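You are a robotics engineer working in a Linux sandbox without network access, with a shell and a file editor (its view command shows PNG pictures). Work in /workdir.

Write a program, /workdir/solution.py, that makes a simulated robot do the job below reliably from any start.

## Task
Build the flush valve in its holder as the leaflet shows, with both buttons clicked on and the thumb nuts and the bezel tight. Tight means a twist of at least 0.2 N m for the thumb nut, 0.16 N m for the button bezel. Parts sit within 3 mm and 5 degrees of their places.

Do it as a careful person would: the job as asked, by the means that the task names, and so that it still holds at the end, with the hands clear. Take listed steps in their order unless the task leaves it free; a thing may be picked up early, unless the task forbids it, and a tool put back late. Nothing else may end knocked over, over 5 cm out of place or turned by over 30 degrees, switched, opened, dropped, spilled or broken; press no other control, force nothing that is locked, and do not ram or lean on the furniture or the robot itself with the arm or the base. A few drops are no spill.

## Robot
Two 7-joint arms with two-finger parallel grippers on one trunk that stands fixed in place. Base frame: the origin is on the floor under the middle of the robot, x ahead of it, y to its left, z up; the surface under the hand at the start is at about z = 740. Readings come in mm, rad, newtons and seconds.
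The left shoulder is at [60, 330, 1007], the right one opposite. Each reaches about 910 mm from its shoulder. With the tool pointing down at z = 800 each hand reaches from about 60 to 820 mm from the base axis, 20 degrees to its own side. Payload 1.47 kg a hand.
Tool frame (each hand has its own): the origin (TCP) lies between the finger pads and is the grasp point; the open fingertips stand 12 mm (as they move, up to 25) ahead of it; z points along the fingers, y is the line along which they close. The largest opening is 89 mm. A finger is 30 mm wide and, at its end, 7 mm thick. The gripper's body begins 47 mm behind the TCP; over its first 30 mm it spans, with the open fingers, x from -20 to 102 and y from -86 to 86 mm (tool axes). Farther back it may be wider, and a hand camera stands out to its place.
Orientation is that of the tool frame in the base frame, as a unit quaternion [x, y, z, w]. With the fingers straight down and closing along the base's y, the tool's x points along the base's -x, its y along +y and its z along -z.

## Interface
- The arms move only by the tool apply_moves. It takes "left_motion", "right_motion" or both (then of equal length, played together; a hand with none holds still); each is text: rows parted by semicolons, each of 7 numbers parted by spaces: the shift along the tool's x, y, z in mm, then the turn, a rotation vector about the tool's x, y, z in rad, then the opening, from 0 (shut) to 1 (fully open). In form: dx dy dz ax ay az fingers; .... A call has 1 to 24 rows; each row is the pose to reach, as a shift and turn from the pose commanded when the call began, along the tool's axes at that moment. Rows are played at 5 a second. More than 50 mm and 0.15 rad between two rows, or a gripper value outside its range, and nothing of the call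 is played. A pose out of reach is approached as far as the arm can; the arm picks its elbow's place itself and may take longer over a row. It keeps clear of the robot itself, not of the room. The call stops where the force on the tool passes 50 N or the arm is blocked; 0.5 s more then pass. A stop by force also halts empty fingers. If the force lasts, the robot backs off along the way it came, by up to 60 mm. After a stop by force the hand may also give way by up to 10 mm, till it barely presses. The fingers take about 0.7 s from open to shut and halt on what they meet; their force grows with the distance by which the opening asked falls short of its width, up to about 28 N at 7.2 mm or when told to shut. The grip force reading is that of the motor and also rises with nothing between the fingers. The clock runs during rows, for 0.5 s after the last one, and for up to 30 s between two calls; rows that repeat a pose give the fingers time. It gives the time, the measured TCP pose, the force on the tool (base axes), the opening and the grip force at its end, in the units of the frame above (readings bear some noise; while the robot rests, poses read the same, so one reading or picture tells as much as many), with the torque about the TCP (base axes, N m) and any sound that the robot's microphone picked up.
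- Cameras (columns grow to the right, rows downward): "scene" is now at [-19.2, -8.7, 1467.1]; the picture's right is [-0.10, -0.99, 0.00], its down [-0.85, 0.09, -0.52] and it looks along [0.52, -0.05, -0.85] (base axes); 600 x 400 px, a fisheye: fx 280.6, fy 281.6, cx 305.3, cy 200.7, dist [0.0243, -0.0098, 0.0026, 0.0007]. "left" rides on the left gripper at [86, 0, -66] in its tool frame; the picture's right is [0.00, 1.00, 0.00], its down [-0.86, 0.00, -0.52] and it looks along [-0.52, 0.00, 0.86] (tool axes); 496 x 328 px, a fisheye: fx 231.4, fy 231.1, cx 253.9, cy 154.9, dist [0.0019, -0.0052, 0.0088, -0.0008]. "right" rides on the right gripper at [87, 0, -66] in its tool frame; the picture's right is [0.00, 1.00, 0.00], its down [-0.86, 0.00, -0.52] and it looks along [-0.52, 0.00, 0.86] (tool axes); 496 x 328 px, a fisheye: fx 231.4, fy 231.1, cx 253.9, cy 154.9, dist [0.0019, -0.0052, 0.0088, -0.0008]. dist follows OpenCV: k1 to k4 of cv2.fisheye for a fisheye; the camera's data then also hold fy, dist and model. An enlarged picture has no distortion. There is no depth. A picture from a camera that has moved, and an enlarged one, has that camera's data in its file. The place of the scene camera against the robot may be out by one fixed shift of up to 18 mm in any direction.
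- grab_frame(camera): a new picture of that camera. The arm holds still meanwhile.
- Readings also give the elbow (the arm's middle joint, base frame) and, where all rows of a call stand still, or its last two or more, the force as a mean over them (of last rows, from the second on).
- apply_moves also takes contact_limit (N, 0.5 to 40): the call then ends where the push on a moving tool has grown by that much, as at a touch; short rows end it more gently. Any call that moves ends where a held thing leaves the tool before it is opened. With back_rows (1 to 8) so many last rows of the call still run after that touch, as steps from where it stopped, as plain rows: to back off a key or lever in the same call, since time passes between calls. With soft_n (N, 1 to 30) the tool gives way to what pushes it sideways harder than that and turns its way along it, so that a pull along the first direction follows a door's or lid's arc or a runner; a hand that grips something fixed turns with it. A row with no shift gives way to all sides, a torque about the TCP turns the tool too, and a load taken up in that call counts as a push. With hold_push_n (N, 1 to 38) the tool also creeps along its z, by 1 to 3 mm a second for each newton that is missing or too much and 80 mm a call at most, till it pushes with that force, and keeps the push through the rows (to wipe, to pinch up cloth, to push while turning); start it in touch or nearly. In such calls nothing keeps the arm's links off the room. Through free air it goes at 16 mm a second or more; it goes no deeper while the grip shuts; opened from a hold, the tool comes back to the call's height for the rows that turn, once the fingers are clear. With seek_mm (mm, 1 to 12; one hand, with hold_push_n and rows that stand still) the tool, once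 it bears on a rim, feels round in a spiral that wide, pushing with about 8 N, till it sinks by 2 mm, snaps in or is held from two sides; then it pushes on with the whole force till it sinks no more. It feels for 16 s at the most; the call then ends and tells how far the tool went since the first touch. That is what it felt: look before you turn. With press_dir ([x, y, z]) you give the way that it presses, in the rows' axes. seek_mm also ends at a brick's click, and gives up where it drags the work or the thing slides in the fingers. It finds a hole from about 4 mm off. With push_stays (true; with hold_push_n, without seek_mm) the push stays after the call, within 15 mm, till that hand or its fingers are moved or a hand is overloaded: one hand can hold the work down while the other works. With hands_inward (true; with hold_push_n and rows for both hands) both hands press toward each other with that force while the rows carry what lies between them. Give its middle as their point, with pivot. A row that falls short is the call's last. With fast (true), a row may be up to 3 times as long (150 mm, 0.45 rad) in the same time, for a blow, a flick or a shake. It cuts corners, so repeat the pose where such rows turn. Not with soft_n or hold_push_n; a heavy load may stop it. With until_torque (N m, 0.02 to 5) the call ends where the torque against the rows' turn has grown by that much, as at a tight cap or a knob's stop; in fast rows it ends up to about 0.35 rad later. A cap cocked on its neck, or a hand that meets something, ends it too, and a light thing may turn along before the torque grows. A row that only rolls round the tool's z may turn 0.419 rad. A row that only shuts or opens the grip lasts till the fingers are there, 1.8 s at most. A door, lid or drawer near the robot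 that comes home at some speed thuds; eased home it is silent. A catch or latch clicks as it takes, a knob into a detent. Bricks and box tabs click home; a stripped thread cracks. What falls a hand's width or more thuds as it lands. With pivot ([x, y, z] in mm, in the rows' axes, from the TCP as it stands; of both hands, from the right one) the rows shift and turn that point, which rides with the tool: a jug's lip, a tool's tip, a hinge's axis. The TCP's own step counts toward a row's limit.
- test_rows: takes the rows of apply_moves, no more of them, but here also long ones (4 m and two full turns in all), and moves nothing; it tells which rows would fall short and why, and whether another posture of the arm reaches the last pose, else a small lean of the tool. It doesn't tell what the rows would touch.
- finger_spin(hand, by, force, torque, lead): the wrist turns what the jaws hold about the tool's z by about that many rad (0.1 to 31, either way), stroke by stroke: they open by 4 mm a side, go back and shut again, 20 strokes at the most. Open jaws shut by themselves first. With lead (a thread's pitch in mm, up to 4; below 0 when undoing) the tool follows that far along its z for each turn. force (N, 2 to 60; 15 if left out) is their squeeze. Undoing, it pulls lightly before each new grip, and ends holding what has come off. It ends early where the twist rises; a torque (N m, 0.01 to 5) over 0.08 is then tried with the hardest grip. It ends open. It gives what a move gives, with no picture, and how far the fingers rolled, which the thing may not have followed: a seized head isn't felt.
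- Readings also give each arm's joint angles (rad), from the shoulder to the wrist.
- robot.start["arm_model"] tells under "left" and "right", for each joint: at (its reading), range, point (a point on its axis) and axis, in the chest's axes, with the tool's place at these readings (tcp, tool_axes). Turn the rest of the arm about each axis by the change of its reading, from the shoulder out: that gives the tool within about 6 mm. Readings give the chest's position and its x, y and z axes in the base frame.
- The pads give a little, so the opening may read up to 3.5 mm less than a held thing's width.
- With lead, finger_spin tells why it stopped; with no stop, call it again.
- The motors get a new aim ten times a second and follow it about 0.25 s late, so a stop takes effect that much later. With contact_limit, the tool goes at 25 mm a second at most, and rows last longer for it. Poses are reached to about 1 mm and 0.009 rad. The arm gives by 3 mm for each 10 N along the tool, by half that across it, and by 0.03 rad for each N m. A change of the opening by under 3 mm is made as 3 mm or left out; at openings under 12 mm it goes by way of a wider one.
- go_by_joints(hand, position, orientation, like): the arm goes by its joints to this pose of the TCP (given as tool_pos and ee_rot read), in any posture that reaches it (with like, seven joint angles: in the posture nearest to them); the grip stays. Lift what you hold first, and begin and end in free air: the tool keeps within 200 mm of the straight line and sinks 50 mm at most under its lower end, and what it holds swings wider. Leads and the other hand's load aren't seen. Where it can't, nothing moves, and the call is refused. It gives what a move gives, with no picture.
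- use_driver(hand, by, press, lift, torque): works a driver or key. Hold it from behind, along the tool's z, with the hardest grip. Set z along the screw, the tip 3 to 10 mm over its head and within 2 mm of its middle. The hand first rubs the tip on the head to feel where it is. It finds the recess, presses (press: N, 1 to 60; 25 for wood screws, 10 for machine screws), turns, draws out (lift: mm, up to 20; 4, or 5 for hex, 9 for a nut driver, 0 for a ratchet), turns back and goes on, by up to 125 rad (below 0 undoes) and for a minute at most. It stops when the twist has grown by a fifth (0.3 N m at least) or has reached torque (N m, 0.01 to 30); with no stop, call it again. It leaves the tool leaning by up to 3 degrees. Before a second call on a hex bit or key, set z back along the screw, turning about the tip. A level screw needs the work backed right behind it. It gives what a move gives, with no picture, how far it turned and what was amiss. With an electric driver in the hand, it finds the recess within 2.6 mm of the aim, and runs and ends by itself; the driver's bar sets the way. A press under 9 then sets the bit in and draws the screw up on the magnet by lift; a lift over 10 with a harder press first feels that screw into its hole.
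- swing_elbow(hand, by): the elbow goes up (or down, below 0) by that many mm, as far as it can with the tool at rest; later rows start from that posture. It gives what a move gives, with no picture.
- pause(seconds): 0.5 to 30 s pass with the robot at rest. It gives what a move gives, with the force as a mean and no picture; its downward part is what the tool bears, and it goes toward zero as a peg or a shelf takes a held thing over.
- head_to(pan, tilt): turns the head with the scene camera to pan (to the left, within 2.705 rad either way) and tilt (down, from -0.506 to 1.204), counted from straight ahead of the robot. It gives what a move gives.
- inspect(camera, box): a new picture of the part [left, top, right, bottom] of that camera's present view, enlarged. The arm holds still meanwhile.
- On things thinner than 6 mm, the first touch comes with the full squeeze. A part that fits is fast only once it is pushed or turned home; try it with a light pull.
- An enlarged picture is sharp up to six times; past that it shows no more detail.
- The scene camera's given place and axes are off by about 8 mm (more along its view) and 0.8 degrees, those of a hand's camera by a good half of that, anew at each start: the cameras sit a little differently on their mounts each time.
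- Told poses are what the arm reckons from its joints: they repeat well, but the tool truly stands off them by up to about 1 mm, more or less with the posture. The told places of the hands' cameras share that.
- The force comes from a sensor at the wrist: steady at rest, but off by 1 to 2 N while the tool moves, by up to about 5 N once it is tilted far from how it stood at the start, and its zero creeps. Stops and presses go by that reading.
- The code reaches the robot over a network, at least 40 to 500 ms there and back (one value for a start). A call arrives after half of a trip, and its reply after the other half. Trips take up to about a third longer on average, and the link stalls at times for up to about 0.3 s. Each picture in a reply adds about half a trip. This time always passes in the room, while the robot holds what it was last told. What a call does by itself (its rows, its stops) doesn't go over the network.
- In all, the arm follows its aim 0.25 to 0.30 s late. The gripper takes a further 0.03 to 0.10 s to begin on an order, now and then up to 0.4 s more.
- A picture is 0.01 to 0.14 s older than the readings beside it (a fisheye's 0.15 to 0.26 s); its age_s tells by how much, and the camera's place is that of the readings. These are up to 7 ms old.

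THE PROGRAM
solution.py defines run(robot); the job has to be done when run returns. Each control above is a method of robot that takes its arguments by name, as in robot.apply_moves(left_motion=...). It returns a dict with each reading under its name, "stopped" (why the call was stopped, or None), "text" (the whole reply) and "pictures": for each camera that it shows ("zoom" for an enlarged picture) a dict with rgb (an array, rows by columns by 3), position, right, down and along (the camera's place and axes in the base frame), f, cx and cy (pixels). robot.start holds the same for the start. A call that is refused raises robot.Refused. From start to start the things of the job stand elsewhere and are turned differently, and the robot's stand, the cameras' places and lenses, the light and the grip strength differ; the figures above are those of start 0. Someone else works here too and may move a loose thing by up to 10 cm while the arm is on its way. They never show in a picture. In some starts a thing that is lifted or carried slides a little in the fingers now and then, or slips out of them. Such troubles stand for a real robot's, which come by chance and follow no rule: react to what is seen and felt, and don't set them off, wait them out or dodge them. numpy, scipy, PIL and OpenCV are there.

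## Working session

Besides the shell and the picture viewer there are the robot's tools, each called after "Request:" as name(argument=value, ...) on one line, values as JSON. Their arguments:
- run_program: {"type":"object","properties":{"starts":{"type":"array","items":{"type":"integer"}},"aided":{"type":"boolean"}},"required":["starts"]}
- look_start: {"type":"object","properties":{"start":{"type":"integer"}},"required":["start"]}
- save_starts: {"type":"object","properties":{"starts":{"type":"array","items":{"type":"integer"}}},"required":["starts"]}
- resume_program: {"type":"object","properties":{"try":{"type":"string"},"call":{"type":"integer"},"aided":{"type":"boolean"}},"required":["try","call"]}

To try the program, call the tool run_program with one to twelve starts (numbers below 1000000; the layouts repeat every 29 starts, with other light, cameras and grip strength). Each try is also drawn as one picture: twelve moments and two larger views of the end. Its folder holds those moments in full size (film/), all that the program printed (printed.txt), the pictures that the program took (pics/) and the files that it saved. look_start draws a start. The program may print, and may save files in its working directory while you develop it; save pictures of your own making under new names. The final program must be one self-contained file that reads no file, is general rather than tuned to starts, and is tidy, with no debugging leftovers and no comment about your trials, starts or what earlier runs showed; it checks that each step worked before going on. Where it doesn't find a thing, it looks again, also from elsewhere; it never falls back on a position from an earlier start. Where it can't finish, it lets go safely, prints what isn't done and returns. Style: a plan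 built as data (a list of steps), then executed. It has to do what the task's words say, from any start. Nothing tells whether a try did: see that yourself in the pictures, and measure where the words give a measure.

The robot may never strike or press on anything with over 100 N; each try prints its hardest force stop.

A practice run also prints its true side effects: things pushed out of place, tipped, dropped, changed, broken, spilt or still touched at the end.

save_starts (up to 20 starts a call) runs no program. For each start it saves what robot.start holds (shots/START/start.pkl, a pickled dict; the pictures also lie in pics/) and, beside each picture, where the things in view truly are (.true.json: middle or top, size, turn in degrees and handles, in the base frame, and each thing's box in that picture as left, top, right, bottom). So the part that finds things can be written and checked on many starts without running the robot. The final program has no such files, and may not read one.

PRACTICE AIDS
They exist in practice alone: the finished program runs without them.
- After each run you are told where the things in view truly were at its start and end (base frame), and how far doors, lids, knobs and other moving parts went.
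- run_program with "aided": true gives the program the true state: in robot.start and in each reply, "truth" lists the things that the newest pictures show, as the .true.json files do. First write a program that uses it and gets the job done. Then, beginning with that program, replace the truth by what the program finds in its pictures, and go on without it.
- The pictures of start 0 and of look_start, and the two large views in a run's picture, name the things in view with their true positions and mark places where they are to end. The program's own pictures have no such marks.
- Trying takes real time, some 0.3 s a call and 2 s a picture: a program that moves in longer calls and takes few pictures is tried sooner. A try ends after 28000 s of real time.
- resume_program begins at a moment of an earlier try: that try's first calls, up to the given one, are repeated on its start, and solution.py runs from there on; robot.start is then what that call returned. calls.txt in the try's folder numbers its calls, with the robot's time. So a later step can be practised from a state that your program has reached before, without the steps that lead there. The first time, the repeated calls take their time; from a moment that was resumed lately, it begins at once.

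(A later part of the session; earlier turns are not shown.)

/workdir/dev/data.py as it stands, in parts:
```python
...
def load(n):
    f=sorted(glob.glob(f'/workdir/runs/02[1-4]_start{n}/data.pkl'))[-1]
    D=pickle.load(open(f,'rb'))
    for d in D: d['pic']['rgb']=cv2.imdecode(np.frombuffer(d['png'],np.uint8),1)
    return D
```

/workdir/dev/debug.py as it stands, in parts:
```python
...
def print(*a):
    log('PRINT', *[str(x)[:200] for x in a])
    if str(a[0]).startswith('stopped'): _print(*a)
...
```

```bash
cd /workdir; for r in 034_start4 034_start9 038_start4 039_start9; do echo == $r; grep -n -A400 "STEP.*small button on its" runs/$r/log.txt | grep -E "TAKE|slipped|held|PUT|STEP" | cut -c1-190 | head -24; done; head -30 runs/034_start4/log.txt | cut -c1-150
```

```text
== 034_start4
255: 623  1203 STEP 19 put the small button on its rod real 1986
259- 629  1212 TAKE R0>
262- 642  1228     apply_moves {} | [478.5, -165.2, 835.3] F [-0.7, -0.9, -0.5] w 32.4 stopped in row 7 (right hand): the held thing left the tool; the commanded pose is now the measured one
263- 642  1228 PRINT put the small button on its rod: the small flush button has slipped out of the fingers
269- 657  1246 TAKE L0
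272- 673  1265   held small flush button [595.3  62.  967.8] rot[-0.8  0.1 98.3] r0.70 d [ 0.7  1.2 -0.9 -0.1  0.3 -7.8] truth [594.0, 62.0, 979.0] y-82.0 t179 z967.0
274- 677  1268   held small flush button [594.9  64.6 934.7] rot[ 0.7 -0.5 90.3] r0.74 d [-0.6 -0.2  1.2  0.  -1.  -0.1] truth [594.0, 64.0, 947.0] y-90.0 t180 z935.0
282- 689  1320   held small flush button [592.4  71.9 941.2] rot[  9.8 -16.1  86.5] r0.78 d [ -3.8  -0.1  -1.5   1.5 -17.    2.3] truth [590.0, 66.0, 953.0] y-91.0 t171 z940.0
285- 693  1338     apply_moves {'hold_push_n': 8, 'seek_mm': 3, 'press_dir': [-0.304619300860951, -0.02745924954982787, 0.952078290455751]} | [592.0, 65.0, 963.6] F [-0.1, -0.1, 1.5] w 40.8 
290- 701  1368   held small flush button [593.1  70.3 942. ] rot[ 5.2 -3.4 93.9] r0.86 d [ 0.3  0.5 -3.3 -0.7 -5.7 -3.8] truth [592.0, 68.0, 955.0] y-86.0 t173 z942.0
298- 713  1420   held small flush button [601.3  74.8 946.5] rot[ 17.8 -28.1  89.2] r0.94 d [ -0.9  -0.1  -6.7   2.2 -29.   -1.7] truth [598.0, 67.0, 956.0] y-88.0 t159 z942.0
301- 717  1437     apply_moves {'hold_push_n': 8, 'seek_mm': 3, 'press_dir': [-0.7901879018790189, -0.01814018140181395, 0.6125961259612596]} | [600.1, 77.6, 954.9] F [-0.7, 0.1, 0.4] w 40.0
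307- 728  1471   held small flush button [432.9  17.8 815.1] rot[ 3.3  5.8 96. ] r0.93 d [ 3.7  1.4 -0.8  1.5  3.1 -7.5] truth [433.0, 18.0, 826.0] y-83.0 t177 z813.0
312- 737  1484 TAKE L0
319- 751  1498 TAKE L0
326- 765  1512 TAKE L0
329- 781  1531   held small flush button [596.2  61.2 966.4] rot[-12.3   9.2  97.5] r0.70 d [ 0.   1.   0.9  1.4 13.5 -7.2] truth [595.0, 62.0, 979.0] y-82.0 t180 z967.0
331- 785  1534   held small flush button [595.5  66.6 935.1] rot[ 0.4 -1.4 90.7] r0.66 d [-1.1  0.2  1.5  0.6 -1.   0.2] truth [595.0, 62.0, 949.0] y-89.0 t166 z935.0
356- 828  1604 STEP 99 let go and take the hands clear
== 034_start9
267: 672  1356 STEP 19 put the small button on its rod real 2010
271- 678  1368 TAKE R45>
274- 694  1394   held small flush button [529.3 121.  818.8] rot[-47.4  81.8  46.1] r1.00 d [-2.2  0.3  1.6 -0.4 -1.   0.1] truth [535.0, 132.0, 821.0] y90.0 t90 z812.0
275- 695  1397     apply_moves {'contact_limit': 6.0} | [533.0, 129.8, 799.4] F [-1.4, -0.1, 1.3] w 33.2 stopped in row 9 (right hand): the held  []
276- 695  1397 PRINT put the small button on its rod: the small flush button has slipped out of the fingers
282- 710  1416 TAKE L0
285- 726  1440   held small flush button [696.1 160.9 968. ] rot[ 0.2  0.2 89.3] r0.71 d [ 1.1  0.2 -1.4 -0.5  0.2  0.3] truth [696.0, 163.0, 979.0] y-90.0 t180 z967.0
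287- 730  1444   held small flush button [695.2 162.  937.3] rot[ 0.6 -0.7 88.8] r0.73 d [-1.1  0.2  1.1  0.1 -0.9  0. ] truth [695.0, 163.0, 949.0] y-91.0 t180 z937.0
295- 742  1498   held small flush button [695.2 164.9 939.3] rot[ 4.2 -3.7 89.9] r0.73 d [-0.5 -0.2 -0.8 -0.2 -5.2  0.3] truth [695.0, 165.0, 951.0] y-89.0 t175 z938.0
303- 754  1552   held small flush button [689.1 167.3 939.1] rot[ 4.  -3.8 89.9] r0.79 d [-1.6  0.3 -0.5  0.1 -4.6 -0.3] truth [689.0, 166.0, 952.0] y-90.0 t174 z939.0
311- 766  1606   held small flush button [695.  165.7 940. ] rot[ 3.3 -3.7 89.6] r0.85 d [-0.2  0.1 -1.3  0.2 -4.6 -0.1] truth [695.0, 165.0, 952.0] y-90.0 t175 z939.0
320- 779  1662     apply_moves {} | [535.0, 56.0, 1002.7] F [-0.5, 0.6, -0.2] w 33.2 stopped in row 6 (left hand): the held thing left the tool; the commanded pose is now the measured one ['
321- 779  1662 PRINT put the small button on its rod: the small flush button has slipped out of the fingers
336- 819  1736 TAKE L0>
343- 834  1764 TAKE L0
349- 844  1780 TAKE L60>
357- 857  1800 TAKE R0>
367- 873  1829 TAKE R0>
372- 877  1837 STEP 99 let go and take the hands clear
== 038_start4
20: 624  1232 STEP 19 put the small button on its rod real 1737
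29- 639  1249 TAKE R0>
32- 654  1269   held small flush button [435.   18.4 835.4] rot[-90.8 154.8  -0.2] r0.99 d [-0.4  0.   0.2 -0.3  0.3 -0.9] truth [435.0, 19.0, 824.0] y60.0 t180 z812.0
42- 672  1292 TAKE L60>
49- 686  1311 TAKE L60>
56- 701  1335 TAKE L60>
63- 716  1360 TAKE L60>
70- 731  1384 TAKE L60>
77- 753  1414   held small flush button [427.4  11.9 820.3] rot[-30.8  84.9  30.9] r0.95 d [-1.5  0.6  0.3  0.3 -1.  -0. ] truth [435.0, 19.0, 818.0] y-74.0 t90 z810.0
84- 767  1439 TAKE R0>
87- 782  1457   held small flush button [430.7   8.8 820.1] rot[-45.2  80.6  50.1] r0.97 d [ 0.8 -0.1 -0.5  2.6  1.5 -1.6] truth [436.0, 20.0, 820.0] y-33.0 t90 z809.0
96- 798  1479 TAKE L60>
99- 814  1499   held small flush button [435.4  93.6 811.1] rot[ 0.8 -1.4 92. ] r1.00 d [ 0.2  0.4  0.6 -0.7 -1.3 -1.9] truth [434.0, 94.0, 822.0] y-84.0 t1 z809.0
100- 815  1500     apply_moves {'contact_limit': 6.0} | [435.8, 74.4, 817.6] F [0.3, 0.4, 0.2] w 33.1 stopped in row 6 (left hand): the held t []
101- 815  1500 PRINT put the small button on its rod: the small flush button has slipped out of the fingers
108- 832  1519 TAKE R60>
111- 847  1540   held small flush button [436.4  18.  811.3] rot[-0.5  0.2 90.2] r0.93 d [-0.2  0.5  0.5 -0.5 -0.5 -0.5] truth [436.0, 20.0, 823.0] y-91.0 t0 z811.0
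116- 858  1554 TAKE R0
119- 874  1572   held small flush button [595.9  63.6 966.9] rot[-0.5  0.5 90.3] r0.98 d [ 1.   0.5 -0.8 -0.2 -0.7 -0.2] truth [596.0, 64.0, 978.0] y-90.0 t0 z966.0
121- 878  1575   held small flush button [594.3  63.2 936. ] rot[ 0.4  0.1 90.3] r0.98 d [-0.  -0.1 -0.1  0.2  0.   0. ] truth [594.0, 64.0, 947.0] y-90.0 t1 z935.0
128- 885  1582 STEP 99 let go and take the hands clear
== 039_start9
20: 673  1848 STEP 19 put the small button on its rod real 2540
37- 712  1912 TAKE R0>
40- 725  1931     apply_moves {} | [521.1, 123.2, 823.6] F [-1.4, -0.1, 1.7] w 32.8 stopped in row 9 (right hand): the held thing left the tool; the commanded pose is now the measured one []
41- 725  1931 PRINT put the small button on its rod: the small flush button has slipped out of the fingers
49- 744  1955 TAKE R60>
52- 759  1979   held small flush button [560.2 -19.  810.6] rot[ 2.5 -2.  90.3] r0.86 d [-1.7  0.2  1.7 -0.   3.  -0.4] truth [560.0, -16.0, 823.0] y-90.0 t1 z811.0
58- 772  2002 TAKE L0
61- 788  2024   held small flush button [696.2 161.9 967.8] rot[ 0.1 -0.3 89.3] r1.00 d [ 0.3 -0.1 -0.4 -0.  -0.4  0.1] truth [696.0, 163.0, 979.0] y-90.0 t0 z967.0
63- 792  2028   held small flush button [695.9 162.4 935.5] rot[-0.1 -0.4 88.5] r0.98 d [-0.  -0.   0.2  0.2  0.1  0.3] truth [696.0, 163.0, 947.0] y-90.0 t0 z935.0
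70- 799  2037 STEP 99 let go and take the hands clear
   1     1 STEP 0 find the holder and the parts real 1
  26    54     test_rows {} | None F None w None  ['left hand would fall short: row 3 (row 3: the arm would meet the other arm; short by 100.0 mm and 
  40    77 holder [596.1  46.4 740. ] [ 0.4 -0. ] [array([ 2.9,  2.1, -4.2, -0.7, -0.1, -0.1]), array([ 4.3, -4.2, -2.6,  0.1,  0.4,  0.2])] [  2.3 -1
  40    77 survey [('small flush button', 521, -415, 0.58)] missing []
  40    77 PRINT done: find the holder and the parts
  41    92 STEP 1 make room about the holder real 261
  42    92   choose left [594.3 -84.2 775. ] h-87 t-5.0 w41/55 -> [414.8 169.  776. ] h-87 t-5.0 cost 6.5 STOP 18.4s
  43    92   choose left [594.3 -84.2 775. ] h-87 t-5.0 w41/55 -> [414.8 169.  776. ] h-87 t-5.0 cost 6.5 STOP 5.3s
  47   109   refresh large flush button [590.4 -85.3 740. ] rot[  -0.    0. -107.] r0.90 truth [590.0, -84.0, 752.0] y-107.0 t0 z740.0
  48   109   choose left [594.2 -84.9 775. ] h-87 t-5.0 w41/55 -> [414.8 169.  776. ] h-87 t-5.0 cost 6.3 STOP 5.4s
  48   109 TAKE L-5>
  52   118   spot None
  52   118 PRINT make room about the holder: the large flush button has moved
  54   120   choose left [594.2 -84.9 775. ] h-87 t-5.0 w41/55 -> [414.8 169.  776. ] h-87 t-5.0 cost 6.3 STOP 6.2s
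  55   120   choose left [594.2 -84.9 775. ] h-87 t-5.0 w41/55 -> [414.8 169.  776. ] h-87 t-5.0 cost 6.3 STOP 5.4s
  58   131   refresh None
  58   131 PRINT done: make room about the holder
  59   134 STEP 2 push the seal onto its seat real 321
  60   134   choose left [580.9 290.6 771. ] h-15 t0.0 w20/34 -> [596.   51.4 813. ] h-45 t0.0 cost 2.1 FINAL 0.3s
  64   140   refresh valve seal [581.9 290.5 740. ] rot[-0. -0. -0.] r0.99 truth [582.0, 289.0, 748.0] y-54.0 t0 z740.0
  65   140   choose left [581.9 290.5 771. ] h-15 t0.0 w20/34 -> [596.   51.4 813. ] h-45 t-0.0 cost 2.1 FINAL 0.4s
  65   140 TAKE L0
  69   144   spot valve seal [581.5 290.  740. ] rot[-0. -0. -0.] r0.99
  73   148   spot valve seal [581.5 290.  740. ] rot[-0. -0. -0.] r0.99
  81   158   held valve seal [597.9  52.  864.4] rot[ -0.2  -0.6 -29.2] r0.95 d [ 0.1 -0.3 -0.3 -0.1  0.2  0. ] truth [597.0, 51.0, 872.0] y-83.0 t0 z
  81   158   sight valve base [-0.2 -0.6 -0.3] yaw 0.5 sup 0.92
  85   162   held valve seal [595.8  50.9 833.2] rot[  0.3  -0.2 -29.2] r0.92 d [-0.   0.2  0.2  0.2  0.1 -0. ] truth [595.0, 50.0, 841.0] y-83.0 t0 z
  85   162   sight valve base [-0.3 -0.6 -0.4] yaw 0.4 sup 0.88
  88   165     apply_moves {'contact_limit': 5} | [595.8, 50.6, 855.5] F [-0.6, 0.6, -0.2] w 20.0 stopped in row 6 (left hand): TOUCH's li []
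  89   172     apply_moves {'hold_push_n': 36, 'seek_mm': 3, 'press_dir': [0.009584910258830532, -0.00824246346976548, 0.9999200924530317]} | [595.3, 
```

```bash
cd /workdir; cat dev/debug.py dev/build.py dev/x2.py; cat dev/ed.py
```

```text
# ======================= development only =======================
import time as _time, pickle as _pickle, base64 as _b64, traceback as _tb, zlib as _zlib
np.set_printoptions(precision=1, suppress=True, linewidth=200)
_D = dict(job=None, calls=0, t0=_time.time(), truth=[], pic=0, view=None, step='')
def log(*a):
    t = _D['job'].link.readings['time_s'] if _D['job'] else 0
    with open('log.txt', 'a') as f: f.write('%4d %5.0f %s\n' % (_D['calls'], t, ' '.join(str(x) for x in a)))
_print = print
def print(*a):
    log('PRINT', *[str(x)[:200] for x in a])
    if str(a[0]).startswith('stopped'): _print(*a)
def _pz(P): return '%s h%.0f t%.1f' % (P[:3, 3], heading_of(P), tilt_of(P))
def _true(b):
    c = [t for t in _D['truth'] if t['name'] == b.shape.name]
    if not c: return ''
    t = min(c, key=lambda t: norm(np.array(t['centre']) - b.ball[0]))
    return 'truth %s y%s t%s z%s' % (t['centre'], t['yaw'], t['tilt'], t['foot_top_z'][0])
def _bd(b): return '%s %s rot%s r%.2f' % (b.shape.name, b.origin, untwist(b.pose)[3:], b.rating)
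def _save(view, bodies, tag, others=()):
    im = view.rgb.copy()
    for b in bodies:
        for u, v in np.int32(np.rint(view.project(b.edges(view.eye, [*view.screens, *[o for o in others if o is not b]])[0]))):
            if 0 <= u < im.shape[1] and 0 <= v < im.shape[0]: im[v, u] = (255, 0, 255); im[v, min(u + 1, im.shape[1] - 1)] = (255, 0, 255)
    cv2.imwrite('d%04d_%s.jpg' % (_D['calls'], tag.replace(' ', '_')), im[..., ::-1], [1, 88])
def _wrap(cls, name):
    def deco(f):
        old = getattr(cls, name); setattr(cls, name, lambda self, *a, **k: f(old, self, *a, **k))
    return deco
@_wrap(Link, 'call')
def _(old, s, c, **k):
    _D['calls'] += 1
    try: r = old(s, c, **k)
    except Trouble as e: log('   REFUSED', c, e); raise
    if r.get('truth'): _D['truth'] = r['truth']
    side = k.get('hand') or ('left' if 'left_motion' in k else 'right')
    opts = {a: b for a, b in k.items() if 'motion' not in a}
    odd = [l for l in r['text'].split('\n') if l.startswith(('heard', 'fingers rolled', 'strokes', 'seek', 'felt', 'since')) or 'reach' in l and 'every row' not in l or 'short' in l]
    if c in ('apply_moves', 'finger_spin', 'test_rows') and (r['stopped'] or odd or k.get('hold_push_n', 0) > 1):
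        log('   ', c, opts, '|', r.get(side + '_tool_pos'), 'F', r.get(side + '_contact_force'), 'w', r.get(side + '_grip_width'), (r['stopped'] or '').replace('the force on the tool changed by as much as was asked; the commanded pose now lies on the row', 'TOUCH')[:40 if 'contact_limit' in k else 200], [o[:150] for o in odd])
    return r
@_wrap(Arm, 'play')
def _(old, s, poses, **k):
    try: return old(s, poses, **k)
    finally:
        R = s.link.readings
        with open('moves.txt', 'a') as f: f.write('%4d %s n%d aim %s got %s F%s w%.1f/%.1f %s\n' % (_D['calls'], s.side[0], len(poses), _pz(poses[-1]), _pz(s.pose), R[s.side + '_contact_force'], s.opening, s.asked, str(k or '') + str(s.joints)))
@_wrap(Arm, 'view')
def _(old, s, *a):
    v = old(s, *a); _D['view'] = v
    with open('v%04d.pkl' % _D['calls'], 'wb') as f:
        _pickle.dump(dict(png=cv2.imencode('.png', v.rgb)[1], told=v.told, camera=v.camera, f=v.focal, c=v.centre, tool=s.pose, w=s.opening, state=_state(), truth=_D['truth']), f)
    return v
@_wrap(Job, 'find_holder')
def _(old, s, v):
    old(s, v); log('holder', s.table.frame[:3, 3], attitude(s.table.frame), [untwist(a.camera_error) for a in s.arms], untwist(s.head_error))
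@_wrap(Job, 'survey')
def _(old, s, v, *a, **k):
    old(s, v, *a, **k); _save(v, s.table.things(), 'survey', s.table.things())
    log('survey', [(b.shape.name, int(b.origin[0]), int(b.origin[1]), round(b.rating, 2)) for b in s.table.loose if b.rating < 0.6], 'missing', [x.name for x in s.table.needed if s.table.missing(x)])
@_wrap(Job, 'search')
def _(old, s, shape, *a): log('SEARCH', shape.name); return old(s, shape, *a)
@_wrap(Job, 'choose')
def _(old, s, part, *a, **k):
    t = _time.time(); m = old(s, part, *a, **k)
    if m is None: log('PRINT no move', part.shape.name); return m
    log('  choose', m.grip.arm.side, _pz(m.grip.tool), 'w%.0f/%.0f' % (m.grip.width, m.grip.opening), '->', _pz(m.release), 'cost %.1f' % m.cost, 'FINAL' if m.final else 'STOP', '%.1fs' % (_time.time() - t)); return m
@_wrap(Job, 'take')
def _(old, s, part, m): log('TAKE', '%s%.0f%s' % (m.grip.arm.side[0].upper(), tilt_of(m.grip.tool), '' if m.final else '>')); return old(s, part, m)
@_wrap(Table, 'refresh')
def _(old, s, v, wanted=None):
    _D['quiet'] = True; r = old(s, v, wanted); _D['quiet'] = False
    _save(v, s.things(), 'refresh', s.things()); log('  refresh', _bd(r) + ' ' + _true(r) if r else None); return r
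@_wrap(Table, 'spot')
def _(old, s, v, b, *a, **k):
    r = old(s, v, b, *a, **k)
    if not _D.get('quiet'): _save(v, [r or b], 'spot'); log('  spot', _bd(r) if r else None)
    return r
_weigh_up = Job.weigh_up
def _w(arm, v):
    before = arm.held; ok = _weigh_up(arm, v); r = arm.held; r.rating = v.support(r); _save(v, [r], 'held')
    d = np.r_[arm.pose[:3, :3].T @ (r.middle - before.middle), arm.pose[:3, :3].T @ untwist(r.pose @ inv(before.pose))[3:]]
    log('  held', _bd(r), 'd', d, _true(r)); return ok
Job.weigh_up = staticmethod(_w)
@_wrap(Job, 'sight')
def _(old, s, v, host, point, held):
    r = old(s, v, host, point, held); b = Body(host.shape, r @ host.place); o = [*s.table.things(s.table.built[host]), held]
    _save(v, [b, held], 'sight', o); log('  sight', host.shape.name, carry(r, carry(inv(s.table.frame), point)) - point, 'yaw %.1f sup %.2f' % (attitude(r)[0], v.support(b, o))); return r
@_wrap(Job, 'check_seat')
def _(old, s, step, arm=None):
    r = old(s, step, arm); b = s.table.built.get(step) or step.body(s.table.frame); _save(_D['view'], [b], 'seat', s.table.things())
    log('  seat', None if r is None else round(r, 1), _bd(b), _true(b)); return r
@_wrap(Job, 'push_down')
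def _(old, s, *a):
    r = old(s, *a); log('PRINT felt:', None if r is None else round(r, 1)); return r
@_wrap(Fit, 'slide_on')
def _(old, s, arm, goal, *a, **k):
    e = arm.held.origin - goal[:3, 3]; r = old(s, arm, goal, *a, **k)
    log('  slide', r, 'err', e, 'bottom', arm.held.origin, 'F', arm.link.readings[arm.side + '_contact_force']); return r
_SHAPES = {v.name: v for v in list(globals().values()) if isinstance(v, Shape) and v is not HOLDER}
def _state():
    j = _D['job']; t = j.table; plan = [FOOTING] + make_plan(); P = lambda b: (b.shape.name, b.pose, b.rating)
    return dict(block=t.block and t.block.pose, built=[(plan.index(k), b.pose) for k, b in t.built.items()], loose=[P(b) for b in t.loose],
                clutter=[c.shape.prisms[0].polygon for c in t.clutter], open=None if t.open is None else (np.packbits(t.open), t.open.shape), needed={k.name: v for k, v in t.needed.items()},
                head=j.head_error, index=_D.get('index'),
                arms=[dict(mount=a.mount, camera_error=a.camera_error, asked=a.asked, gripped=a.gripped, load=a.load and P(a.load), lens=dict(a.lens, rgb=a.lens['rgb'].shape)) for a in j.arms])
def _table(S):
    t = Table(Counter({_SHAPES[k]: v for k, v in S['needed'].items()})); plan = [FOOTING] + make_plan()
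    def B(n, p, r=0): b = Body(_SHAPES[n], p); b.rating = r; return b
    t.block = Body(BLOCK, S['block']); t.built = {plan[i]: Body(plan[i].shape, p) for i, p in S['built']}; t.loose = [B(*x) for x in S['loose']]
    t.clutter = [Body(Shape('clutter', [Prism(p, 0, 270)]), shift(z=TABLE)) for p in S['clutter']]
    t.open = np.unpackbits(S['open'][0])[:np.prod(S['open'][1])].reshape(S['open'][1]) > 0
    return t
_RESUME = None
_STOP = None
_carry_out, _run, _make_plan, _Job = carry_out, run, make_plan, Job.__init__
def _init(self, robot, needed):
    if _RESUME:
        S = _pickle.loads(_zlib.decompress(_b64.b64decode(_RESUME))); _D['skip'] = S['index']; _D['calls'] = S['calls']
        robot.start['pictures'] = {k: dict(a['lens'], rgb=np.zeros(a['lens']['rgb'])) for k, a in zip(('left', 'right'), S['arms'])}
    _Job(self, robot, needed); _D['job'] = self
    if _RESUME:
        self.table = _table(S); self.head_error = S['head']
        for a, d in zip(self.arms, S['arms']): a.mount, a.camera_error, a.asked = d['mount'], d['camera_error'], d['asked']
Job.__init__ = _init
def carry_out(job, step):
    _D['index'] = _D.get('index', -1) + 1
    if _D['index'] < _D.get('skip', 0): return
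    if isinstance(step, StandBack): log('STEP 99', step.name); return _carry_out(job, step)
    if _STOP is not None and _D['index'] == _STOP: raise GiveUp('(dev stop)')
    job.link.call('pause', seconds=0.5)
    log('STEP', _D['index'], step.name, 'real %.0f' % (_time.time() - _D['t0']))
    _pickle.dump(dict(_state(), calls=_D['calls']), open('state%02d.pkl' % _D['index'], 'wb'))
    return _carry_out(job, step)
def run(robot):
    try: _run(robot)
    except Exception: log(_tb.format_exc()); _print(_tb.format_exc()[-500:])
    log('END real %.0f' % (_time.time() - _D['t0']))
import sys,glob,pickle,base64,zlib
# build.py [final] | [stop=N] [resume=RUN:STEP]
args=dict(a.split('=') if '=' in a else (a,1) for a in sys.argv[1:])
s=''.join(open(f).read() for f in sorted(glob.glob('/workdir/dev/src/*.py')))
if 'final' not in args:
    d=open('/workdir/dev/debug.py').read()
    if 'stop' in args: d=d.replace('_STOP = None','_STOP = '+args['stop'])
    if 'resume' in args:
        run,step=args['resume'].split(':'); f=glob.glob(f'/workdir/runs/{run}*/state{int(step):02d}.pkl')[0]; b=open(f,'rb').read()
        print(f,'call',pickle.loads(b)['calls']); d=d.replace('_RESUME = None','_RESUME = %r'%base64.b64encode(zlib.compress(b)))
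    s+=d
    if 'extra' in args: s+=open('/workdir/dev/'+args['extra']).read()
compile(s,'solution.py','exec'); open('/workdir/solution.py','w').write(s); print(len(s.split('\n')),'lines')

def run(robot):
    r = robot.grab_frame(camera='left'); r2 = robot.grab_frame(camera='right')
    robot.start['pictures'] = dict(left=r['pictures']['left'], right=r2['pictures']['right'])
    job = Job(robot, Counter()); arm = min(job.arms, key=lambda a: a.pose[2, 3]); arm.asked = arm.opening - 8; s = arm.side
    def rep(tag):
        R = job.link.readings; job.link.call('grab_frame', camera=s)
        log(tag, arm.pose[:3, 3], R[s + '_contact_force'], R[s + '_ft_torque'], [(t['name'][:6], t['centre'], t['tilt']) for t in _D['truth'] if t['centre'][2] > 810])
    rep('start')
    for k in range(2):
        arm.press(8, rows=3, seek_mm=3, press_dir=(arm.pose[:3, :3].T @ [0, 0, -1]).tolist()); rep('seek')
        arm.ease(); rep('ease')
    arm.jaws(arm.opening + 10); job.link.call('pause', seconds=1); rep('open')
def sub(f,a,b,n=1):
    s=open(f).read(); assert s.count(a)>=1,(f,a); open(f,'w').write(s.replace(a,b) if n==0 else s.replace(a,b,n))
def between(f,a,b,new):
    s=open(f).read(); i=s.index(a); j=s.index(b,i+1) if b else len(s); open(f,'w').write(s[:i]+new+s[j:])
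R='/workdir/dev/src/'
G,S,GR,V,A,T,PL,J,P=[R+n+'.py' for n in ('20_geom','30_shapes','35_gripper','40_vision','50_arm','60_table','70_planner','80_job','90_plan')]; D='/workdir/dev/debug.py'
```

```bash
cd /workdir; python - <<'E'
import pickle,glob
S=pickle.load(open(sorted(glob.glob('shots/*/start.pkl'))[0],'rb'))
m=S['arm_model']; print(m.keys()); print(m['left']); print(m['right']); print([k for k in S])
E
awk '{print}' runs/038_start4/moves.txt | sed 's/aim.*got//; s/F\[[^]]*\]//' | awk 'NR>=20 && NR<=75' | cut -c1-140 | awk 'NR%2==0'
```

```text
dict_keys(['left', 'right'])
{'at': [1.06675, -0.42726, -0.39113, 2.04745, -0.159, 1.4933, -2.42217], 'range': [[-3.05433, 3.05433], [-2.02458, 2.05949], [-3.05433, 3.05433], [-0.05236, 3.15905], [-3.05433, 3.05433], [-1.65806, 3.10669], [-3.05433, 3.05433]], 'point': [[60.0, 330.0, 0.0], [60.0, 330.0, 0.0], [1.4, 436.3, 266.7], [40.2, 407.3, 286.8], [309.4, 187.4, 336.6], [309.4, 187.4, 336.6], [366.6, 137.3, 239.6]], 'axis': [[0.0, 0.0, -1.0], [0.8757, 0.4829, 0.0], [0.2001, -0.3628, -0.9101], [0.642, 0.7502, -0.1579], [-0.7494, 0.6576, 0.0773], [0.6595, 0.7517, -0.0001], [-0.0001, 0.0001, 1.0]], 'slides': [False, False, False, False, False, False, False], 'tcp': [366.6, 137.2, 89.8], 'tool_axes': [[-1.0, 0.0007, -0.0001], [0.0007, 1.0, -0.0001], [0.0001, -0.0001, -1.0]]}
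{'at': [1.12242, -0.51505, -0.44454, 2.10277, -0.21363, 1.5125, -2.39738], 'range': [[-3.05433, 3.05433], [-2.02458, 2.05949], [-3.05433, 3.05433], [-0.05236, 3.15905], [-3.05433, 3.05433], [-1.65806, 3.10669], [-3.05433, 3.05433]], 'point': [[60.0, -330.0, 0.0], [60.0, -330.0, 0.0], [-2.6, -460.0, 255.0], [35.7, -432.7, 278.3], [302.1, -210.8, 334.0], [302.1, -210.8, 334.0], [358.1, -159.4, 237.0]], 'axis': [[0.0, 0.0, 1.0], [-0.9011, 0.4335, 0.0], [-0.2135, -0.4438, 0.8703], [-0.6513, 0.7287, 0.2118], [0.7359, 0.6746, -0.0582], [-0.6757, 0.7371, 0.0002], [0.0, 0.0002, -1.0]], 'slides': [False, False, False, False, False, False, False], 'tcp': [358.1, -159.3, 87.2], 'tool_axes': [[-1.0, 0.0022, 0.0], [0.0022, 1.0, 0.0002], [0.0, 0.0002, -1.0]]}
['stopped', 'text', 'time_s', 'left_tool_pos', 'left_ee_rot', 'left_contact_force', 'left_ft_torque', 'left_grip_width', 'left_grasp_force', 'left_joint angles', 'left_elbow', 'right_tool_pos', 'right_ee_rot', 'right_contact_force', 'right_ft_torque', 'right_grip_width', 'right_grasp_force', 'right_joint angles', 'right_elbow', 'chest position', 'chest axes', 'head pan, tilt', 'pictures', 'arm_model']
 675 l n1  [447.8  39.3 799.4] h239 t59.8  w54.9/55.1 [ 2.2 -1.7 -1.8  2.  -0.7  1.  -1.4]
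 681 l n30  [440.7  26.9 900.8] h58 t0.2  w88.8/88.7 [ 1.6  0.2 -1.   2.1  0.2  1.   1.5]
 689 l n31  [446.5  37.  834.3] h239 t60.0  w54.9/55.1 [ 2.2 -1.7 -1.7  2.  -0.7  1.  -1.3]
 693 l n9  [446.3  37.3 930.2] h239 t59.8  w54.9/55.1 [ 2.2 -1.6 -1.5  2.  -0.6  1.1 -1.2]
 702 l n1  [440.4  25.8 925.2] h59 t-0.1  w88.8/88.7 [ 1.7  0.2 -1.1  2.   0.2  1.   1.5]
 705 l n1  [447.4  37.1 800. ] h239 t60.0  w54.9/55.1 [ 2.2 -1.7 -1.7  2.  -0.7  1.  -1.4]
 711 l n30  [440.4  26.8 900.6] h59 t-0.1  w88.8/88.7 [ 1.7  0.3 -1.1  2.1  0.3  1.   1.5]
 719 l n32  [446.6  37.  835.5] h239 t60.2  w54.9/55.1 [ 2.2 -1.7 -1.7  2.  -0.7  1.1 -1.3]
 723 l n9  [447.   37.5 929.9] h239 t59.7  w54.9/55.1 [ 2.2 -1.6 -1.5  2.  -0.6  1.1 -1.2]
 732 l n1  [440.1  26.5 924.9] h58 t0.3  w88.8/88.7 [ 1.8  0.2 -1.2  2.   0.2  1.   1.5]
 735 l n1  [447.4  36.9 800.2] h240 t60.1  w54.9/55.1 [ 2.2 -1.7 -1.7  2.  -0.8  1.1 -1.3]
 739 l n9  [447.   38.5 766.7] h239 t60.0  w54.9/55.1 {'contact_limit': 6.0}[ 2.2 -1.7 -1.8  2.  -0.7  1.  -1.4]
 743 l n1  [446.9  38.5 766.7] h239 t60.0  w41.2/33.1 [ 2.2 -1.7 -1.8  2.  -0.7  1.  -1.4]
 745 l n3  [446.8  38.2 814.6] h239 t59.9  w41.2/33.1 [ 2.2 -1.7 -1.7  2.  -0.7  1.  -1.4]
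 747 l n17  [ 430.2 -113.9  889.4] h220 t-1.0  w41.2/33.1 [ 3.1 -1.2 -1.6  1.6 -1.2  1.6 -0.9]
 749 l n6  [ 432.2 -112.3  906.7] h220 t-1.0  w41.2/33.1 [ 3.1 -1.1 -1.6  1.6 -1.1  1.5 -1. ]
 754 l n10  [424.    8.5 795.6] h220 t-29.1  w41.2/33.1 {'contact_limit': 6.0}[ 3.  -1.  -1.8  2.1 -1.4  1.5 -0.7]
 756 l n1  [424.2   8.3 771.2] h220 t-29.0  w55.2/55.1 [ 3.  -1.  -1.9  2.1 -1.5  1.5 -0.6]
 760 l n25  [ 299.4  400.2 1099.9] h17 t-0.1  w55.2/55.1 [ 1.1 -1.2 -0.6  2.2 -0.6  1.9  0.9]
 768 r n4  [440.3  20.8 826.2] h42 t0.2  w54.9/55.1 [ 0.4  0.4  0.4  2.  -0.2  0.8  0.1]
 772 r n1  [438.8  20.6 790. ] h44 t-0.0  w54.9/55.1 [ 0.4  0.4  0.3  2.  -0.2  0.7  0.1]
 776 r n1  [439.2  20.1 773.2] h46 t0.3  w54.9/55.1 [ 0.4  0.5  0.3  2.1 -0.2  0.6  0.1]
 778 r n3  [439.7  19.9 781.5] h46 t0.3  w42.0/33.1 [ 0.4  0.5  0.3  2.1 -0.2  0.7  0.1]
 780 r n5  [439.6  23.6 844.5] h60 t0.2  w41.6/33.1 [ 0.4  0.3  0.4  2.  -0.2  0.8 -0.2]
 784 r n18  [438.9  23.7 773.5] h58 t-1.3  w41.6/33.1 {'contact_limit': 4}[ 0.4  0.5  0.3  2.  -0.3  0.7 -0. ]
 786 r n3  [439.3  23.4 823.1] h58 t-1.3  w55.2/55.1 [ 0.4  0.4  0.4  2.  -0.3  0.8 -0.1]
 791 l n24  [446.5  36.1 888.4] h240 t60.2  w88.8/88.7 [ 2.2 -1.7 -1.5  2.  -0.7  1.1 -1.2]
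 800 l n5  [447.9  36.9 826.9] h238 t60.0  w54.9/55.1 [ 2.2 -1.7 -1.7  2.  -0.7  1.1 -1.3]
```

```bash
cd /workdir; cat dev/src/10_head.py; sed -n 1,286p dev/src/20_geom.py
```

```text
"""Builds the flush valve in its holder, in the order of the leaflet.

Every thing is modelled as a few convex prisms. The same models serve to find things in the
pictures, to measure how a part sits in the fingers, and to choose grips that touch nothing else.
Lengths are mm and angles degrees unless a name says otherwise; poses are 4 x 4 matrices.
"""
from collections import Counter
from copy import copy
from dataclasses import dataclass, field
from functools import cached_property, lru_cache
from itertools import islice, product

import cv2
import numpy as np
from numpy.linalg import inv, norm
from scipy.spatial.transform import Rotation

TABLE = 740.0


class Trouble(Exception):
    """Something went wrong that another attempt may put right."""


class GiveUp(Exception):
    """The job cannot go on."""


# ---------------------------------------------------------------- geometry

def shift(x=0.0, y=0.0, z=0.0):
    pose = np.eye(4)
    pose[:3, 3] = x, y, z
    return pose


def turn(x=0.0, y=0.0, z=0.0):
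    pose = np.eye(4)
    pose[:3, :3] = Rotation.from_rotvec([x, y, z], degrees=True).as_matrix()
    return pose


def twist(vector):
    return shift(*vector[:3]) @ turn(*vector[3:])


def untwist(pose):
    return np.r_[pose[:3, 3], Rotation.from_matrix(pose[:3, :3]).as_rotvec(degrees=True)]


def raised(pose, by):
    return shift(z=by) @ pose


def wrap(angle):
    return (angle + 180) % 360 - 180


def attitude(pose):
    """Yaw and tilt of a pose whose y axis is level."""
    return np.degrees([np.arctan2(-pose[0, 1], pose[1, 1]), np.arctan2(-pose[2, 0], pose[2, 2])])


def carry(pose, points):
    return np.asarray(points, float) @ pose[:3, :3].T + pose[:3, 3]


def unit(vectors):
    return vectors / np.maximum(norm(vectors, axis=-1, keepdims=True), 1e-9)


def apart(a, b):
    """The level distance between two poses."""
    return norm(a[:2, 3] - b[:2, 3])


def grid(centre, half_x, half_y, step, z=TABLE):
    x, y = np.meshgrid(np.arange(-half_x, half_x + 0.1, step), np.arange(-half_y, half_y + 0.1, step))
    return np.c_[x.ravel() + centre[0], y.ravel() + centre[1], np.full(x.size, z)]


def levels(flat, heights):
    """The same level points at each of the heights."""
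    return np.vstack([np.c_[flat, np.full(len(flat), z)] for z in heights])


def arc(radius, x, y, start, end, count):
    angles = np.radians(np.linspace(start, end, count))
    return np.c_[x + radius * np.cos(angles), y + radius * np.sin(angles)]


def disc(radius, x=0.0, y=0.0):
    count = 48 if radius > 8 else 24
    return arc(radius, x, y, 0, 360 - 360 / count, count)


def box(x0, x1, y0, y1):
    x0, x1, y0, y1 = min(x0, x1), max(x0, x1), min(y0, y1), max(y0, y1)
    return np.array([[x0, y0], [x1, y0], [x1, y1], [x0, y1]], float)


def slab(half_x, half_y, corner):
    x, y = half_x - corner, half_y - corner
    quarters = ((x, y, 0), (-x, y, 90), (-x, -y, 180), (x, -y, 270))
    return np.vstack([arc(corner, cx, cy, start, start + 90, 7) for cx, cy, start in quarters])


def rim(polygon, z, spacing=4.0, most=64):
    """Evenly spaced points on a level polygon, and the direction of its outline at each."""
    sides = np.roll(polygon, -1, 0) - polygon
    lengths = norm(sides, axis=1)
    ends = np.cumsum(lengths)
    count = int(np.clip(ends[-1] / spacing, 12, most))
    along = (np.arange(count) + 0.37) * ends[-1] / count
    side = np.searchsorted(ends, along)
    points = polygon[side] + sides[side] * (1 - (ends[side] - along) / lengths[side])[:, None]
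    return np.c_[points, np.full(count, z)], np.c_[unit(sides[side]), np.zeros(count)]


def walls(polygon):
    """Outward normals and offsets of the sides of an anticlockwise convex polygon."""
    normals = unit(np.roll(polygon, -1, 0) - polygon)[:, ::-1] * [1, -1]
    return normals, (normals * polygon).sum(1)


class Prism:
    """A convex polygon drawn out between two heights."""

    def __init__(self, polygon, low, high):
        self.polygon, self.low, self.high = polygon, low, high
        self.normals, self.offsets = walls(polygon)
        self.corners = levels(polygon, (low, high))

    @cached_property
    def rims(self):
        return [rim(self.polygon, self.low), rim(self.polygon, self.high)]

    def face(self, spacing):
        points = grid(self.polygon.mean(0), *np.ptp(self.polygon, axis=0) / 2, spacing)[:, :2]
        return points[(points @ self.normals.T < self.offsets - 1).all(1)]

    def skin(self, spacing):
        """Points spread over the prism's surface."""
        heights = np.linspace(self.low, self.high, int((self.high - self.low) / spacing) + 2)
        outline = rim(self.polygon, 0, spacing, 200)[0][:, :2]
        if len(self.polygon) == 4:
            outline = np.vstack([outline, self.polygon])
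        return np.vstack([levels(outline, heights), levels(self.face(spacing), (self.low, self.high))])

    @cached_property
    def facets(self):
        """Points well inside the prism's sides and ends, and the outward normals there."""
        outline, directions = rim(self.polygon, 0)
        face = self.face(4)
        return (np.vstack([levels(outline[:, :2], np.linspace(self.low + 3, self.high - 3, 5)),
                           levels(face, (self.low, self.high))]),
                np.vstack([np.tile(np.cross(directions, [0, 0, 1]), (5, 1)), levels(0 * face, (-1, 1))]))

    def edges(self, eye):
        """Both rims, and the upright lines that are sharp or that bound the prism as seen from the eye."""
        facing = self.normals @ eye[:2] > self.offsets
        sharp = (self.normals * np.roll(self.normals, 1, 0)).sum(1) < 0.7
        count = int(np.clip((self.high - self.low) / 4, 1, 16))
        heights = self.low + (np.arange(count) + 0.5) * (self.high - self.low) / count
        upright = np.tile([0.0, 0.0, 1.0], (count, 1))
        return self.rims + [(np.c_[np.tile(corner, (count, 1)), heights], upright)
                            for corner in self.polygon[sharp | (facing != np.roll(facing, 1))]]

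    def hides(self, points, eye, grown):
        """Whether the way from each point to the eye passes through the prism."""
        ways = eye - points
        room = np.c_[self.offsets - points[:, :2] @ self.normals.T,
                     self.high - points[:, 2], points[:, 2] - self.low] + grown
        rate = np.c_[ways[:, :2] @ self.normals.T, ways[:, 2], -ways[:, 2]]
        rate[np.abs(rate) < 1e-9] = 1e-9
        crossing = room / rate
        enters = np.where(rate < 0, crossing, 0).max(1)
        leaves = np.where(rate > 0, crossing, 1).min(1)
        return enters < leaves


@dataclass(frozen=True)
class Hold:
    """How the fingers handle a part; heights count from its underside."""
    width: float
    low: float             # how far down they reach to grip it
    straddle: float = 0.0  # their opening for pushing it down
    floor: float = 0.0     # the top of a flange beneath them
    x: float = 0.0
    y: float = 0.0
    sided: bool = False    # whether it can only be gripped along its axes


@dataclass(eq=False)
class Shape:
    """Prisms, and further outlines that show on them (marks).

    `rests` gives, for each tilt in which the thing can rest, points that then show its colour.
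    `period` is the turn after which it looks the same again, or zero if it is round.
    `telltale` outlines and coloured `patches` show which way round it is.
    """
    name: str
    prisms: list
    marks: list = field(default_factory=list)
    colour: str = ''
    rests: dict = field(default_factory=dict)
    period: float = 0.0
    hold: Hold = None
    telltale: 'Shape' = None
    patches: dict = field(default_factory=dict)

    @cached_property
    def corners(self):
        return np.vstack([prism.corners for prism in self.prisms])

    @cached_property
    def skin(self):
        return np.vstack([prism.skin(7) for prism in self.prisms])

    @cached_property
    def height(self):
        return self.corners[:, 2].max()

    def rest_near(self, tilt):
        return min(self.rests, key=lambda rest: abs(wrap(rest - tilt)))

    def resting(self, yaw, tilt):
        """The pose in which it rests on the plane z = 0, its middle over the origin."""
        pose = turn(z=yaw) @ turn(y=tilt) @ shift(z=-self.height / 2)
        return raised(pose, -carry(pose, self.corners)[:, 2].min())


class Body:
    """A shape at a pose."""

    def __init__(self, shape, pose):
        self.shape, self.pose, self.rating = shape, pose, 0.0

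    @property
    def origin(self):
        return self.pose[:3, 3]

    @cached_property
    def corners(self):
        return carry(self.pose, self.shape.corners)

    @property
    def middle(self):
        return carry(self.pose, [0, 0, self.shape.height / 2])

    @cached_property
    def bounds(self):
        return self.corners.min(0), self.corners.max(0)

    @cached_property
    def ball(self):
        centre = sum(self.bounds) / 2
        return centre, norm(self.corners - centre, axis=1).max()

    def moved(self, pose):
        return Body(self.shape, pose)

    def edges(self, eye, others=()):
        """The points of the body's edges that the eye sees, and the edges' directions there."""
        own_eye = carry(inv(self.pose), eye)
        lines = self.shape.marks + [line for prism in self.shape.prisms for line in prism.edges(own_eye)]
        points = carry(self.pose, np.vstack([line[0] for line in lines]))
        directions = np.vstack([line[1] for line in lines]) @ self.pose[:3, :3].T
        seen = ~self.hides(points + 1.2 * unit(eye - points), eye, -0.15)
        for other in others:
            seen[seen] = ~other.hides(points[seen], eye, -0.15)
        return points[seen], directions[seen]

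    def hides(self, points, eye, grown=0.0):
        hidden = np.zeros(len(points), bool)
        centre, radius = self.ball
        near = norm(np.cross(unit(points - eye), centre - eye), axis=1) < radius + 1
        if near.any():
            back = inv(self.pose)
            own_points, own_eye = carry(back, points[near]), carry(back, eye)
            hidden[near] = np.any([prism.hides(own_points, own_eye, grown) for prism in self.shape.prisms], 0)
        return hidden

    @cached_property
    def footprints(self):
        """For each prism, the walls of its outline from above, and its top."""
        result = []
        for prism in self.shape.prisms:
            corners = carry(self.pose, prism.corners)
            hull = cv2.convexHull(np.float32(corners[:, :2].round(2)))[:, 0].astype(float)
            result.append((*walls(hull), corners[:, 2].max()))
        return result

    def clearance(self, points, enough=30.0):
        """The least distance from the points to the body or the space beneath it."""
        low, high = self.bounds[0] - enough, self.bounds[1] + enough
        points = points[(points[:, :2] > low[:2]).all(1) & (points < high).all(1)]
        for normals, offsets, top in self.footprints if len(points) else ():
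            beside = (points[:, :2] @ normals.T - offsets).max(1)
            enough = min(enough, np.maximum(beside, points[:, 2] - top).min())
        return enough


def clearance(points, bodies, enough=30.0):
    """The least distance from the points to any of the bodies, up to `enough`."""
    points = points[points[:, 2] < max((body.bounds[1][2] for body in bodies), default=0) + enough]
    if not len(points):
        return enough
    low, high = points.min(0) - enough, points.max(0) + enough
    for body in bodies:
        if (body.bounds[1] > low).all() and (body.bounds[0][:2] < high[:2]).all():
            enough = body.clearance(points, enough)
    return enough
```

```bash
cd /workdir; for r in 030_start5 034_start3 034_start5 034_start9; do echo == $r; n=$(grep -n "slipped" runs/$r/log.txt | head -1 | cut -d: -f1); sed -n "$((n-3)),$((n+4))p" runs/$r/log.txt | cut -c1-200; c=$(sed -n "${n}p" runs/$r/log.txt | awk '{print $1}'); awk -v c=$c '$1>=c-4 && $1<=c' runs/$r/moves.txt | cut -c1-130; done; grep -l "left the tool" runs/*/printed.txt runs/*/log.txt 2>/dev/null
```

```text
== 030_start5
  55    94   spot valve seal [530.4 479.5 740. ] rot[-0. -0.  0.] r0.99
  59    97   spot valve seal [530.2 479.7 740. ] rot[-0. -0.  0.] r0.99
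  65   105     apply_moves {} | [549.4, 362.8, 954.1] F [0.0, 0.3, 0.2] w 10.8 stopped in row 4 (left hand): the held thing left the tool; the commanded pose is now the measured one ['heard: thud']
  65   105 PRINT push the seal onto its seat: the valve seal has slipped out of the fingers
  75   118   seat None valve seal [594.1  99.8 782. ] rot[0.  0.  0.2] r0.19 truth [544.0, 412.0, 748.0] y129.0 t0 z740.0
  75   118 SEARCH valve seal
  85   125 survey [] missing []
  86   125   choose left [541.6 412.2 771. ] h-0 t0.0 w20/34 -> [594.1  99.8 813. ] h-45 t0.0 cost 2.2 FINAL 0.8s
  61 l n1 aim [530.3 479.7 771.1] h0 t0.0 got [530.4 479.5 771.3] h0 t0.0 F[-0.3, 0.0, 0.7] w19.6/12.0 
  62 l n3 aim [530.4 479.5 779.3] h0 t0.0 got [530.  479.  779.6] h0 t0.0 F[0.2, 0.2, 0.2] w19.6/12.0 
  63 l n3 aim [530.  479.  819.6] h0 t0.0 got [529.7 478.5 819.3] h0 t0.0 F[0.2, 0.5, 0.0] w19.6/12.0 
  64 l n4 aim [529.7 478.5 954. ] h0 t0.0 got [529.5 478.4 953.4] h0 t0.0 F[-0.2, 0.0, 0.5] w19.6/12.0 
  65 l n13 aim [594.1  99.8 894. ] h-45 t-0.0 got [549.4 362.8 954.1] h-13 t-0.0 F[0.0, 0.3, 0.2] w10.8/12.0 
== 034_start3
  89   157   spot overflow tube [659.8 176.2 739.4] rot[-0. -0.  0.] r0.84
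  93   163   spot overflow tube [659.7 176.1 739.4] rot[-0. -0.  0.] r0.88
  99   172     apply_moves {} | [544.5, 150.2, 964.7] F [-0.2, -0.2, 0.2] w 20.8 stopped in row 6 (left hand): the held thing left the tool; the commanded pose is now the measured one []
  99   172 PRINT put the overflow tube on the seal: the overflow tube has slipped out of the fingers
 103   177   seat 0.3 overflow tube [543.8 150.6 786.3] rot[0.  0.  0.3] r0.91 truth [544.0, 151.0, 835.0] y138.0 t0 z786.0
 103   177 PRINT done: put the overflow tube on the seal
 104   178 STEP 4 put the large float on the tube real 333
 105   178   choose left [558.  539.1 777. ] h15 t0.0 w53/67 -> [544.7 149.6 841. ] h-30 t-0.0 cost 2.6 FINAL 0.7s
  95 l n1 aim [659.7 176.2 842. ] h-30 t0.0 got [659.7 176.  841.6] h-30 t0.0 F[0.2, 0.0, 0.4] w27.6/20.0 
  96 l n3 aim [659.7 176.  849.6] h-30 t-0.0 got [659.8 176.1 849.9] h-30 t0.1 F[-0.3, 0.3, -0.2] w27.6/20.0 
  97 l n3 aim [659.8 176.1 889.9] h-30 t0.1 got [659.6 176.2 890. ] h-30 t0.0 F[0.0, 0.0, -0.1] w27.6/20.0 
  98 l n1 aim [659.6 176.2 920. ] h-30 t0.0 got [659.7 176.7 918.7] h-30 t0.0 F[0.1, 0.2, -0.2] w27.6/20.0 
  99 l n6 aim [544.7 149.6 965.8] h-30 t-0.0 got [544.5 150.2 964.7] h-30 t0.0 F[-0.2, -0.2, 0.2] w20.8/20.0 
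== 034_start5
 158   275   spot float collar [759.  368.1 740. ] rot[-0. -0.  0.] r1.00
 162   280   spot float collar [759.1 368.2 740. ] rot[-0. -0.  0.] r0.99
 167   288     apply_moves {} | [746.5, 367.3, 950.7] F [0.0, -0.1, 0.1] w 28.4 stopped in row 4 (left hand): the held thing left the tool; the commanded pose is now the measured one ['heard: thud']
 167   288 PRINT put the first collar on the tube: the float collar has slipped out of the fingers
 169   289     test_rows {} | None F None w None  ['left hand would fall short: row 5 (row 5: joint 7 at its end (1 is at the shoulder); short by 16.0 mm and 1.466 rad; another posture of the arm reac
 170   289     test_rows {} | None F None w None  ['left hand would fall short: row 5 (row 5: joint 7 at its end (1 is at the shoulder); short by 16.0 mm and 1.466 rad; another posture of the arm reac
 171   289     test_rows {} | None F None w None  ['left hand would fall short: row 5, 6 (row 5: joint 7 at its end (1 is at the shoulder); short by 15.0 mm and 1.606 rad; another posture of the arm r
 172   289     test_rows {} | None F None w None  ['left hand would fall short: row 5 (row 5: joint 7 at its end (1 is at the shoulder); short by 22.0 mm and 1.972 rad; another posture of the arm reac
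 163 l n1 aim [759.1 368.2 767.1] h135 t-0.0 got [759.3 368.1 767.7] h135 t0.1 F[-0.5, 0.1, 0.2] w51.6/51.7 
 164 l n1 aim [759.2 368.2 767.3] h135 t0.0 got [759.3 368.1 767.7] h135 t0.1 F[-0.4, -0.2, 0.4] w36.8/29.7 
 165 l n3 aim [759.3 368.1 775.7] h135 t0.1 got [759.1 367.8 776.4] h135 t0.1 F[0.1, 0.1, 0.0] w36.8/29.7 
 166 l n3 aim [759.1 367.8 816.4] h135 t0.1 got [758.9 367.6 816.9] h135 t0.1 F[-0.3, 0.3, 0.2] w36.8/29.7 
 167 l n4 aim [746.9 367.  951.9] h135 t0.1 got [746.5 367.3 950.7] h135 t0.2 F[0.0, -0.1, 0.1] w28.4/29.7 
== 034_start9
  77   163   spot valve seal [648.5 303.1 740. ] rot[-0. -0. -0.] r1.00
  81   168   spot valve seal [648.7 303.1 740. ] rot[-0. -0. -0.] r0.98
  85   174     apply_moves {} | [649.0, 303.0, 818.1] F [0.2, 0.3, 0.3] w 12.1 stopped in row 3 (left hand): the held thing left the tool; the commanded pose is now the measured one []
  85   174 PRINT push the seal onto its seat: the valve seal has slipped out of the fingers
  86   177 SEARCH valve seal
  95   183 survey [('float collar', 560, -242, 0.0)] missing []
  96   183   choose left [648.8 305.4 771. ] h-30 t0.0 w20/34 -> [695.7 149.4 813. ] h-46 t0.0 cost 2.2 FINAL 0.6s
  99   191   refresh valve seal [647.9 305.  740. ] rot[ 0. -0. -0.] r0.98 truth [647.0, 305.0, 748.0] y-7.0 t0 z740.0
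  82 l n1 aim [648.7 303.1 771. ] h-30 t0.0 got [648.9 302.7 770.8] h-30 t-0.0 F[0.3, -0.3, -0.4] w34.3/34.0 
  83 l n1 aim [648.8 302.9 770.9] h-30 t-0.0 got [648.9 302.7 770.8] h-30 t-0.0 F[0.0, -0.4, -0.1] w18.9/12.0 
  84 l n3 aim [648.9 302.7 778.8] h-30 t-0.0 got [648.6 303.  778.3] h-30 t-0.0 F[0.0, 0.0, -0.2] w18.9/12.0 
  85 l n3 aim [648.6 303.  818.3] h-30 t-0.0 got [649.  303.  818.1] h-30 t0.2 F[0.2, 0.3, 0.3] w12.1/12.0 
runs/030_start5/log.txt
runs/034_start3/log.txt
runs/034_start4/log.txt
runs/034_start5/log.txt
runs/034_start9/log.txt
runs/039_start9/log.txt
```

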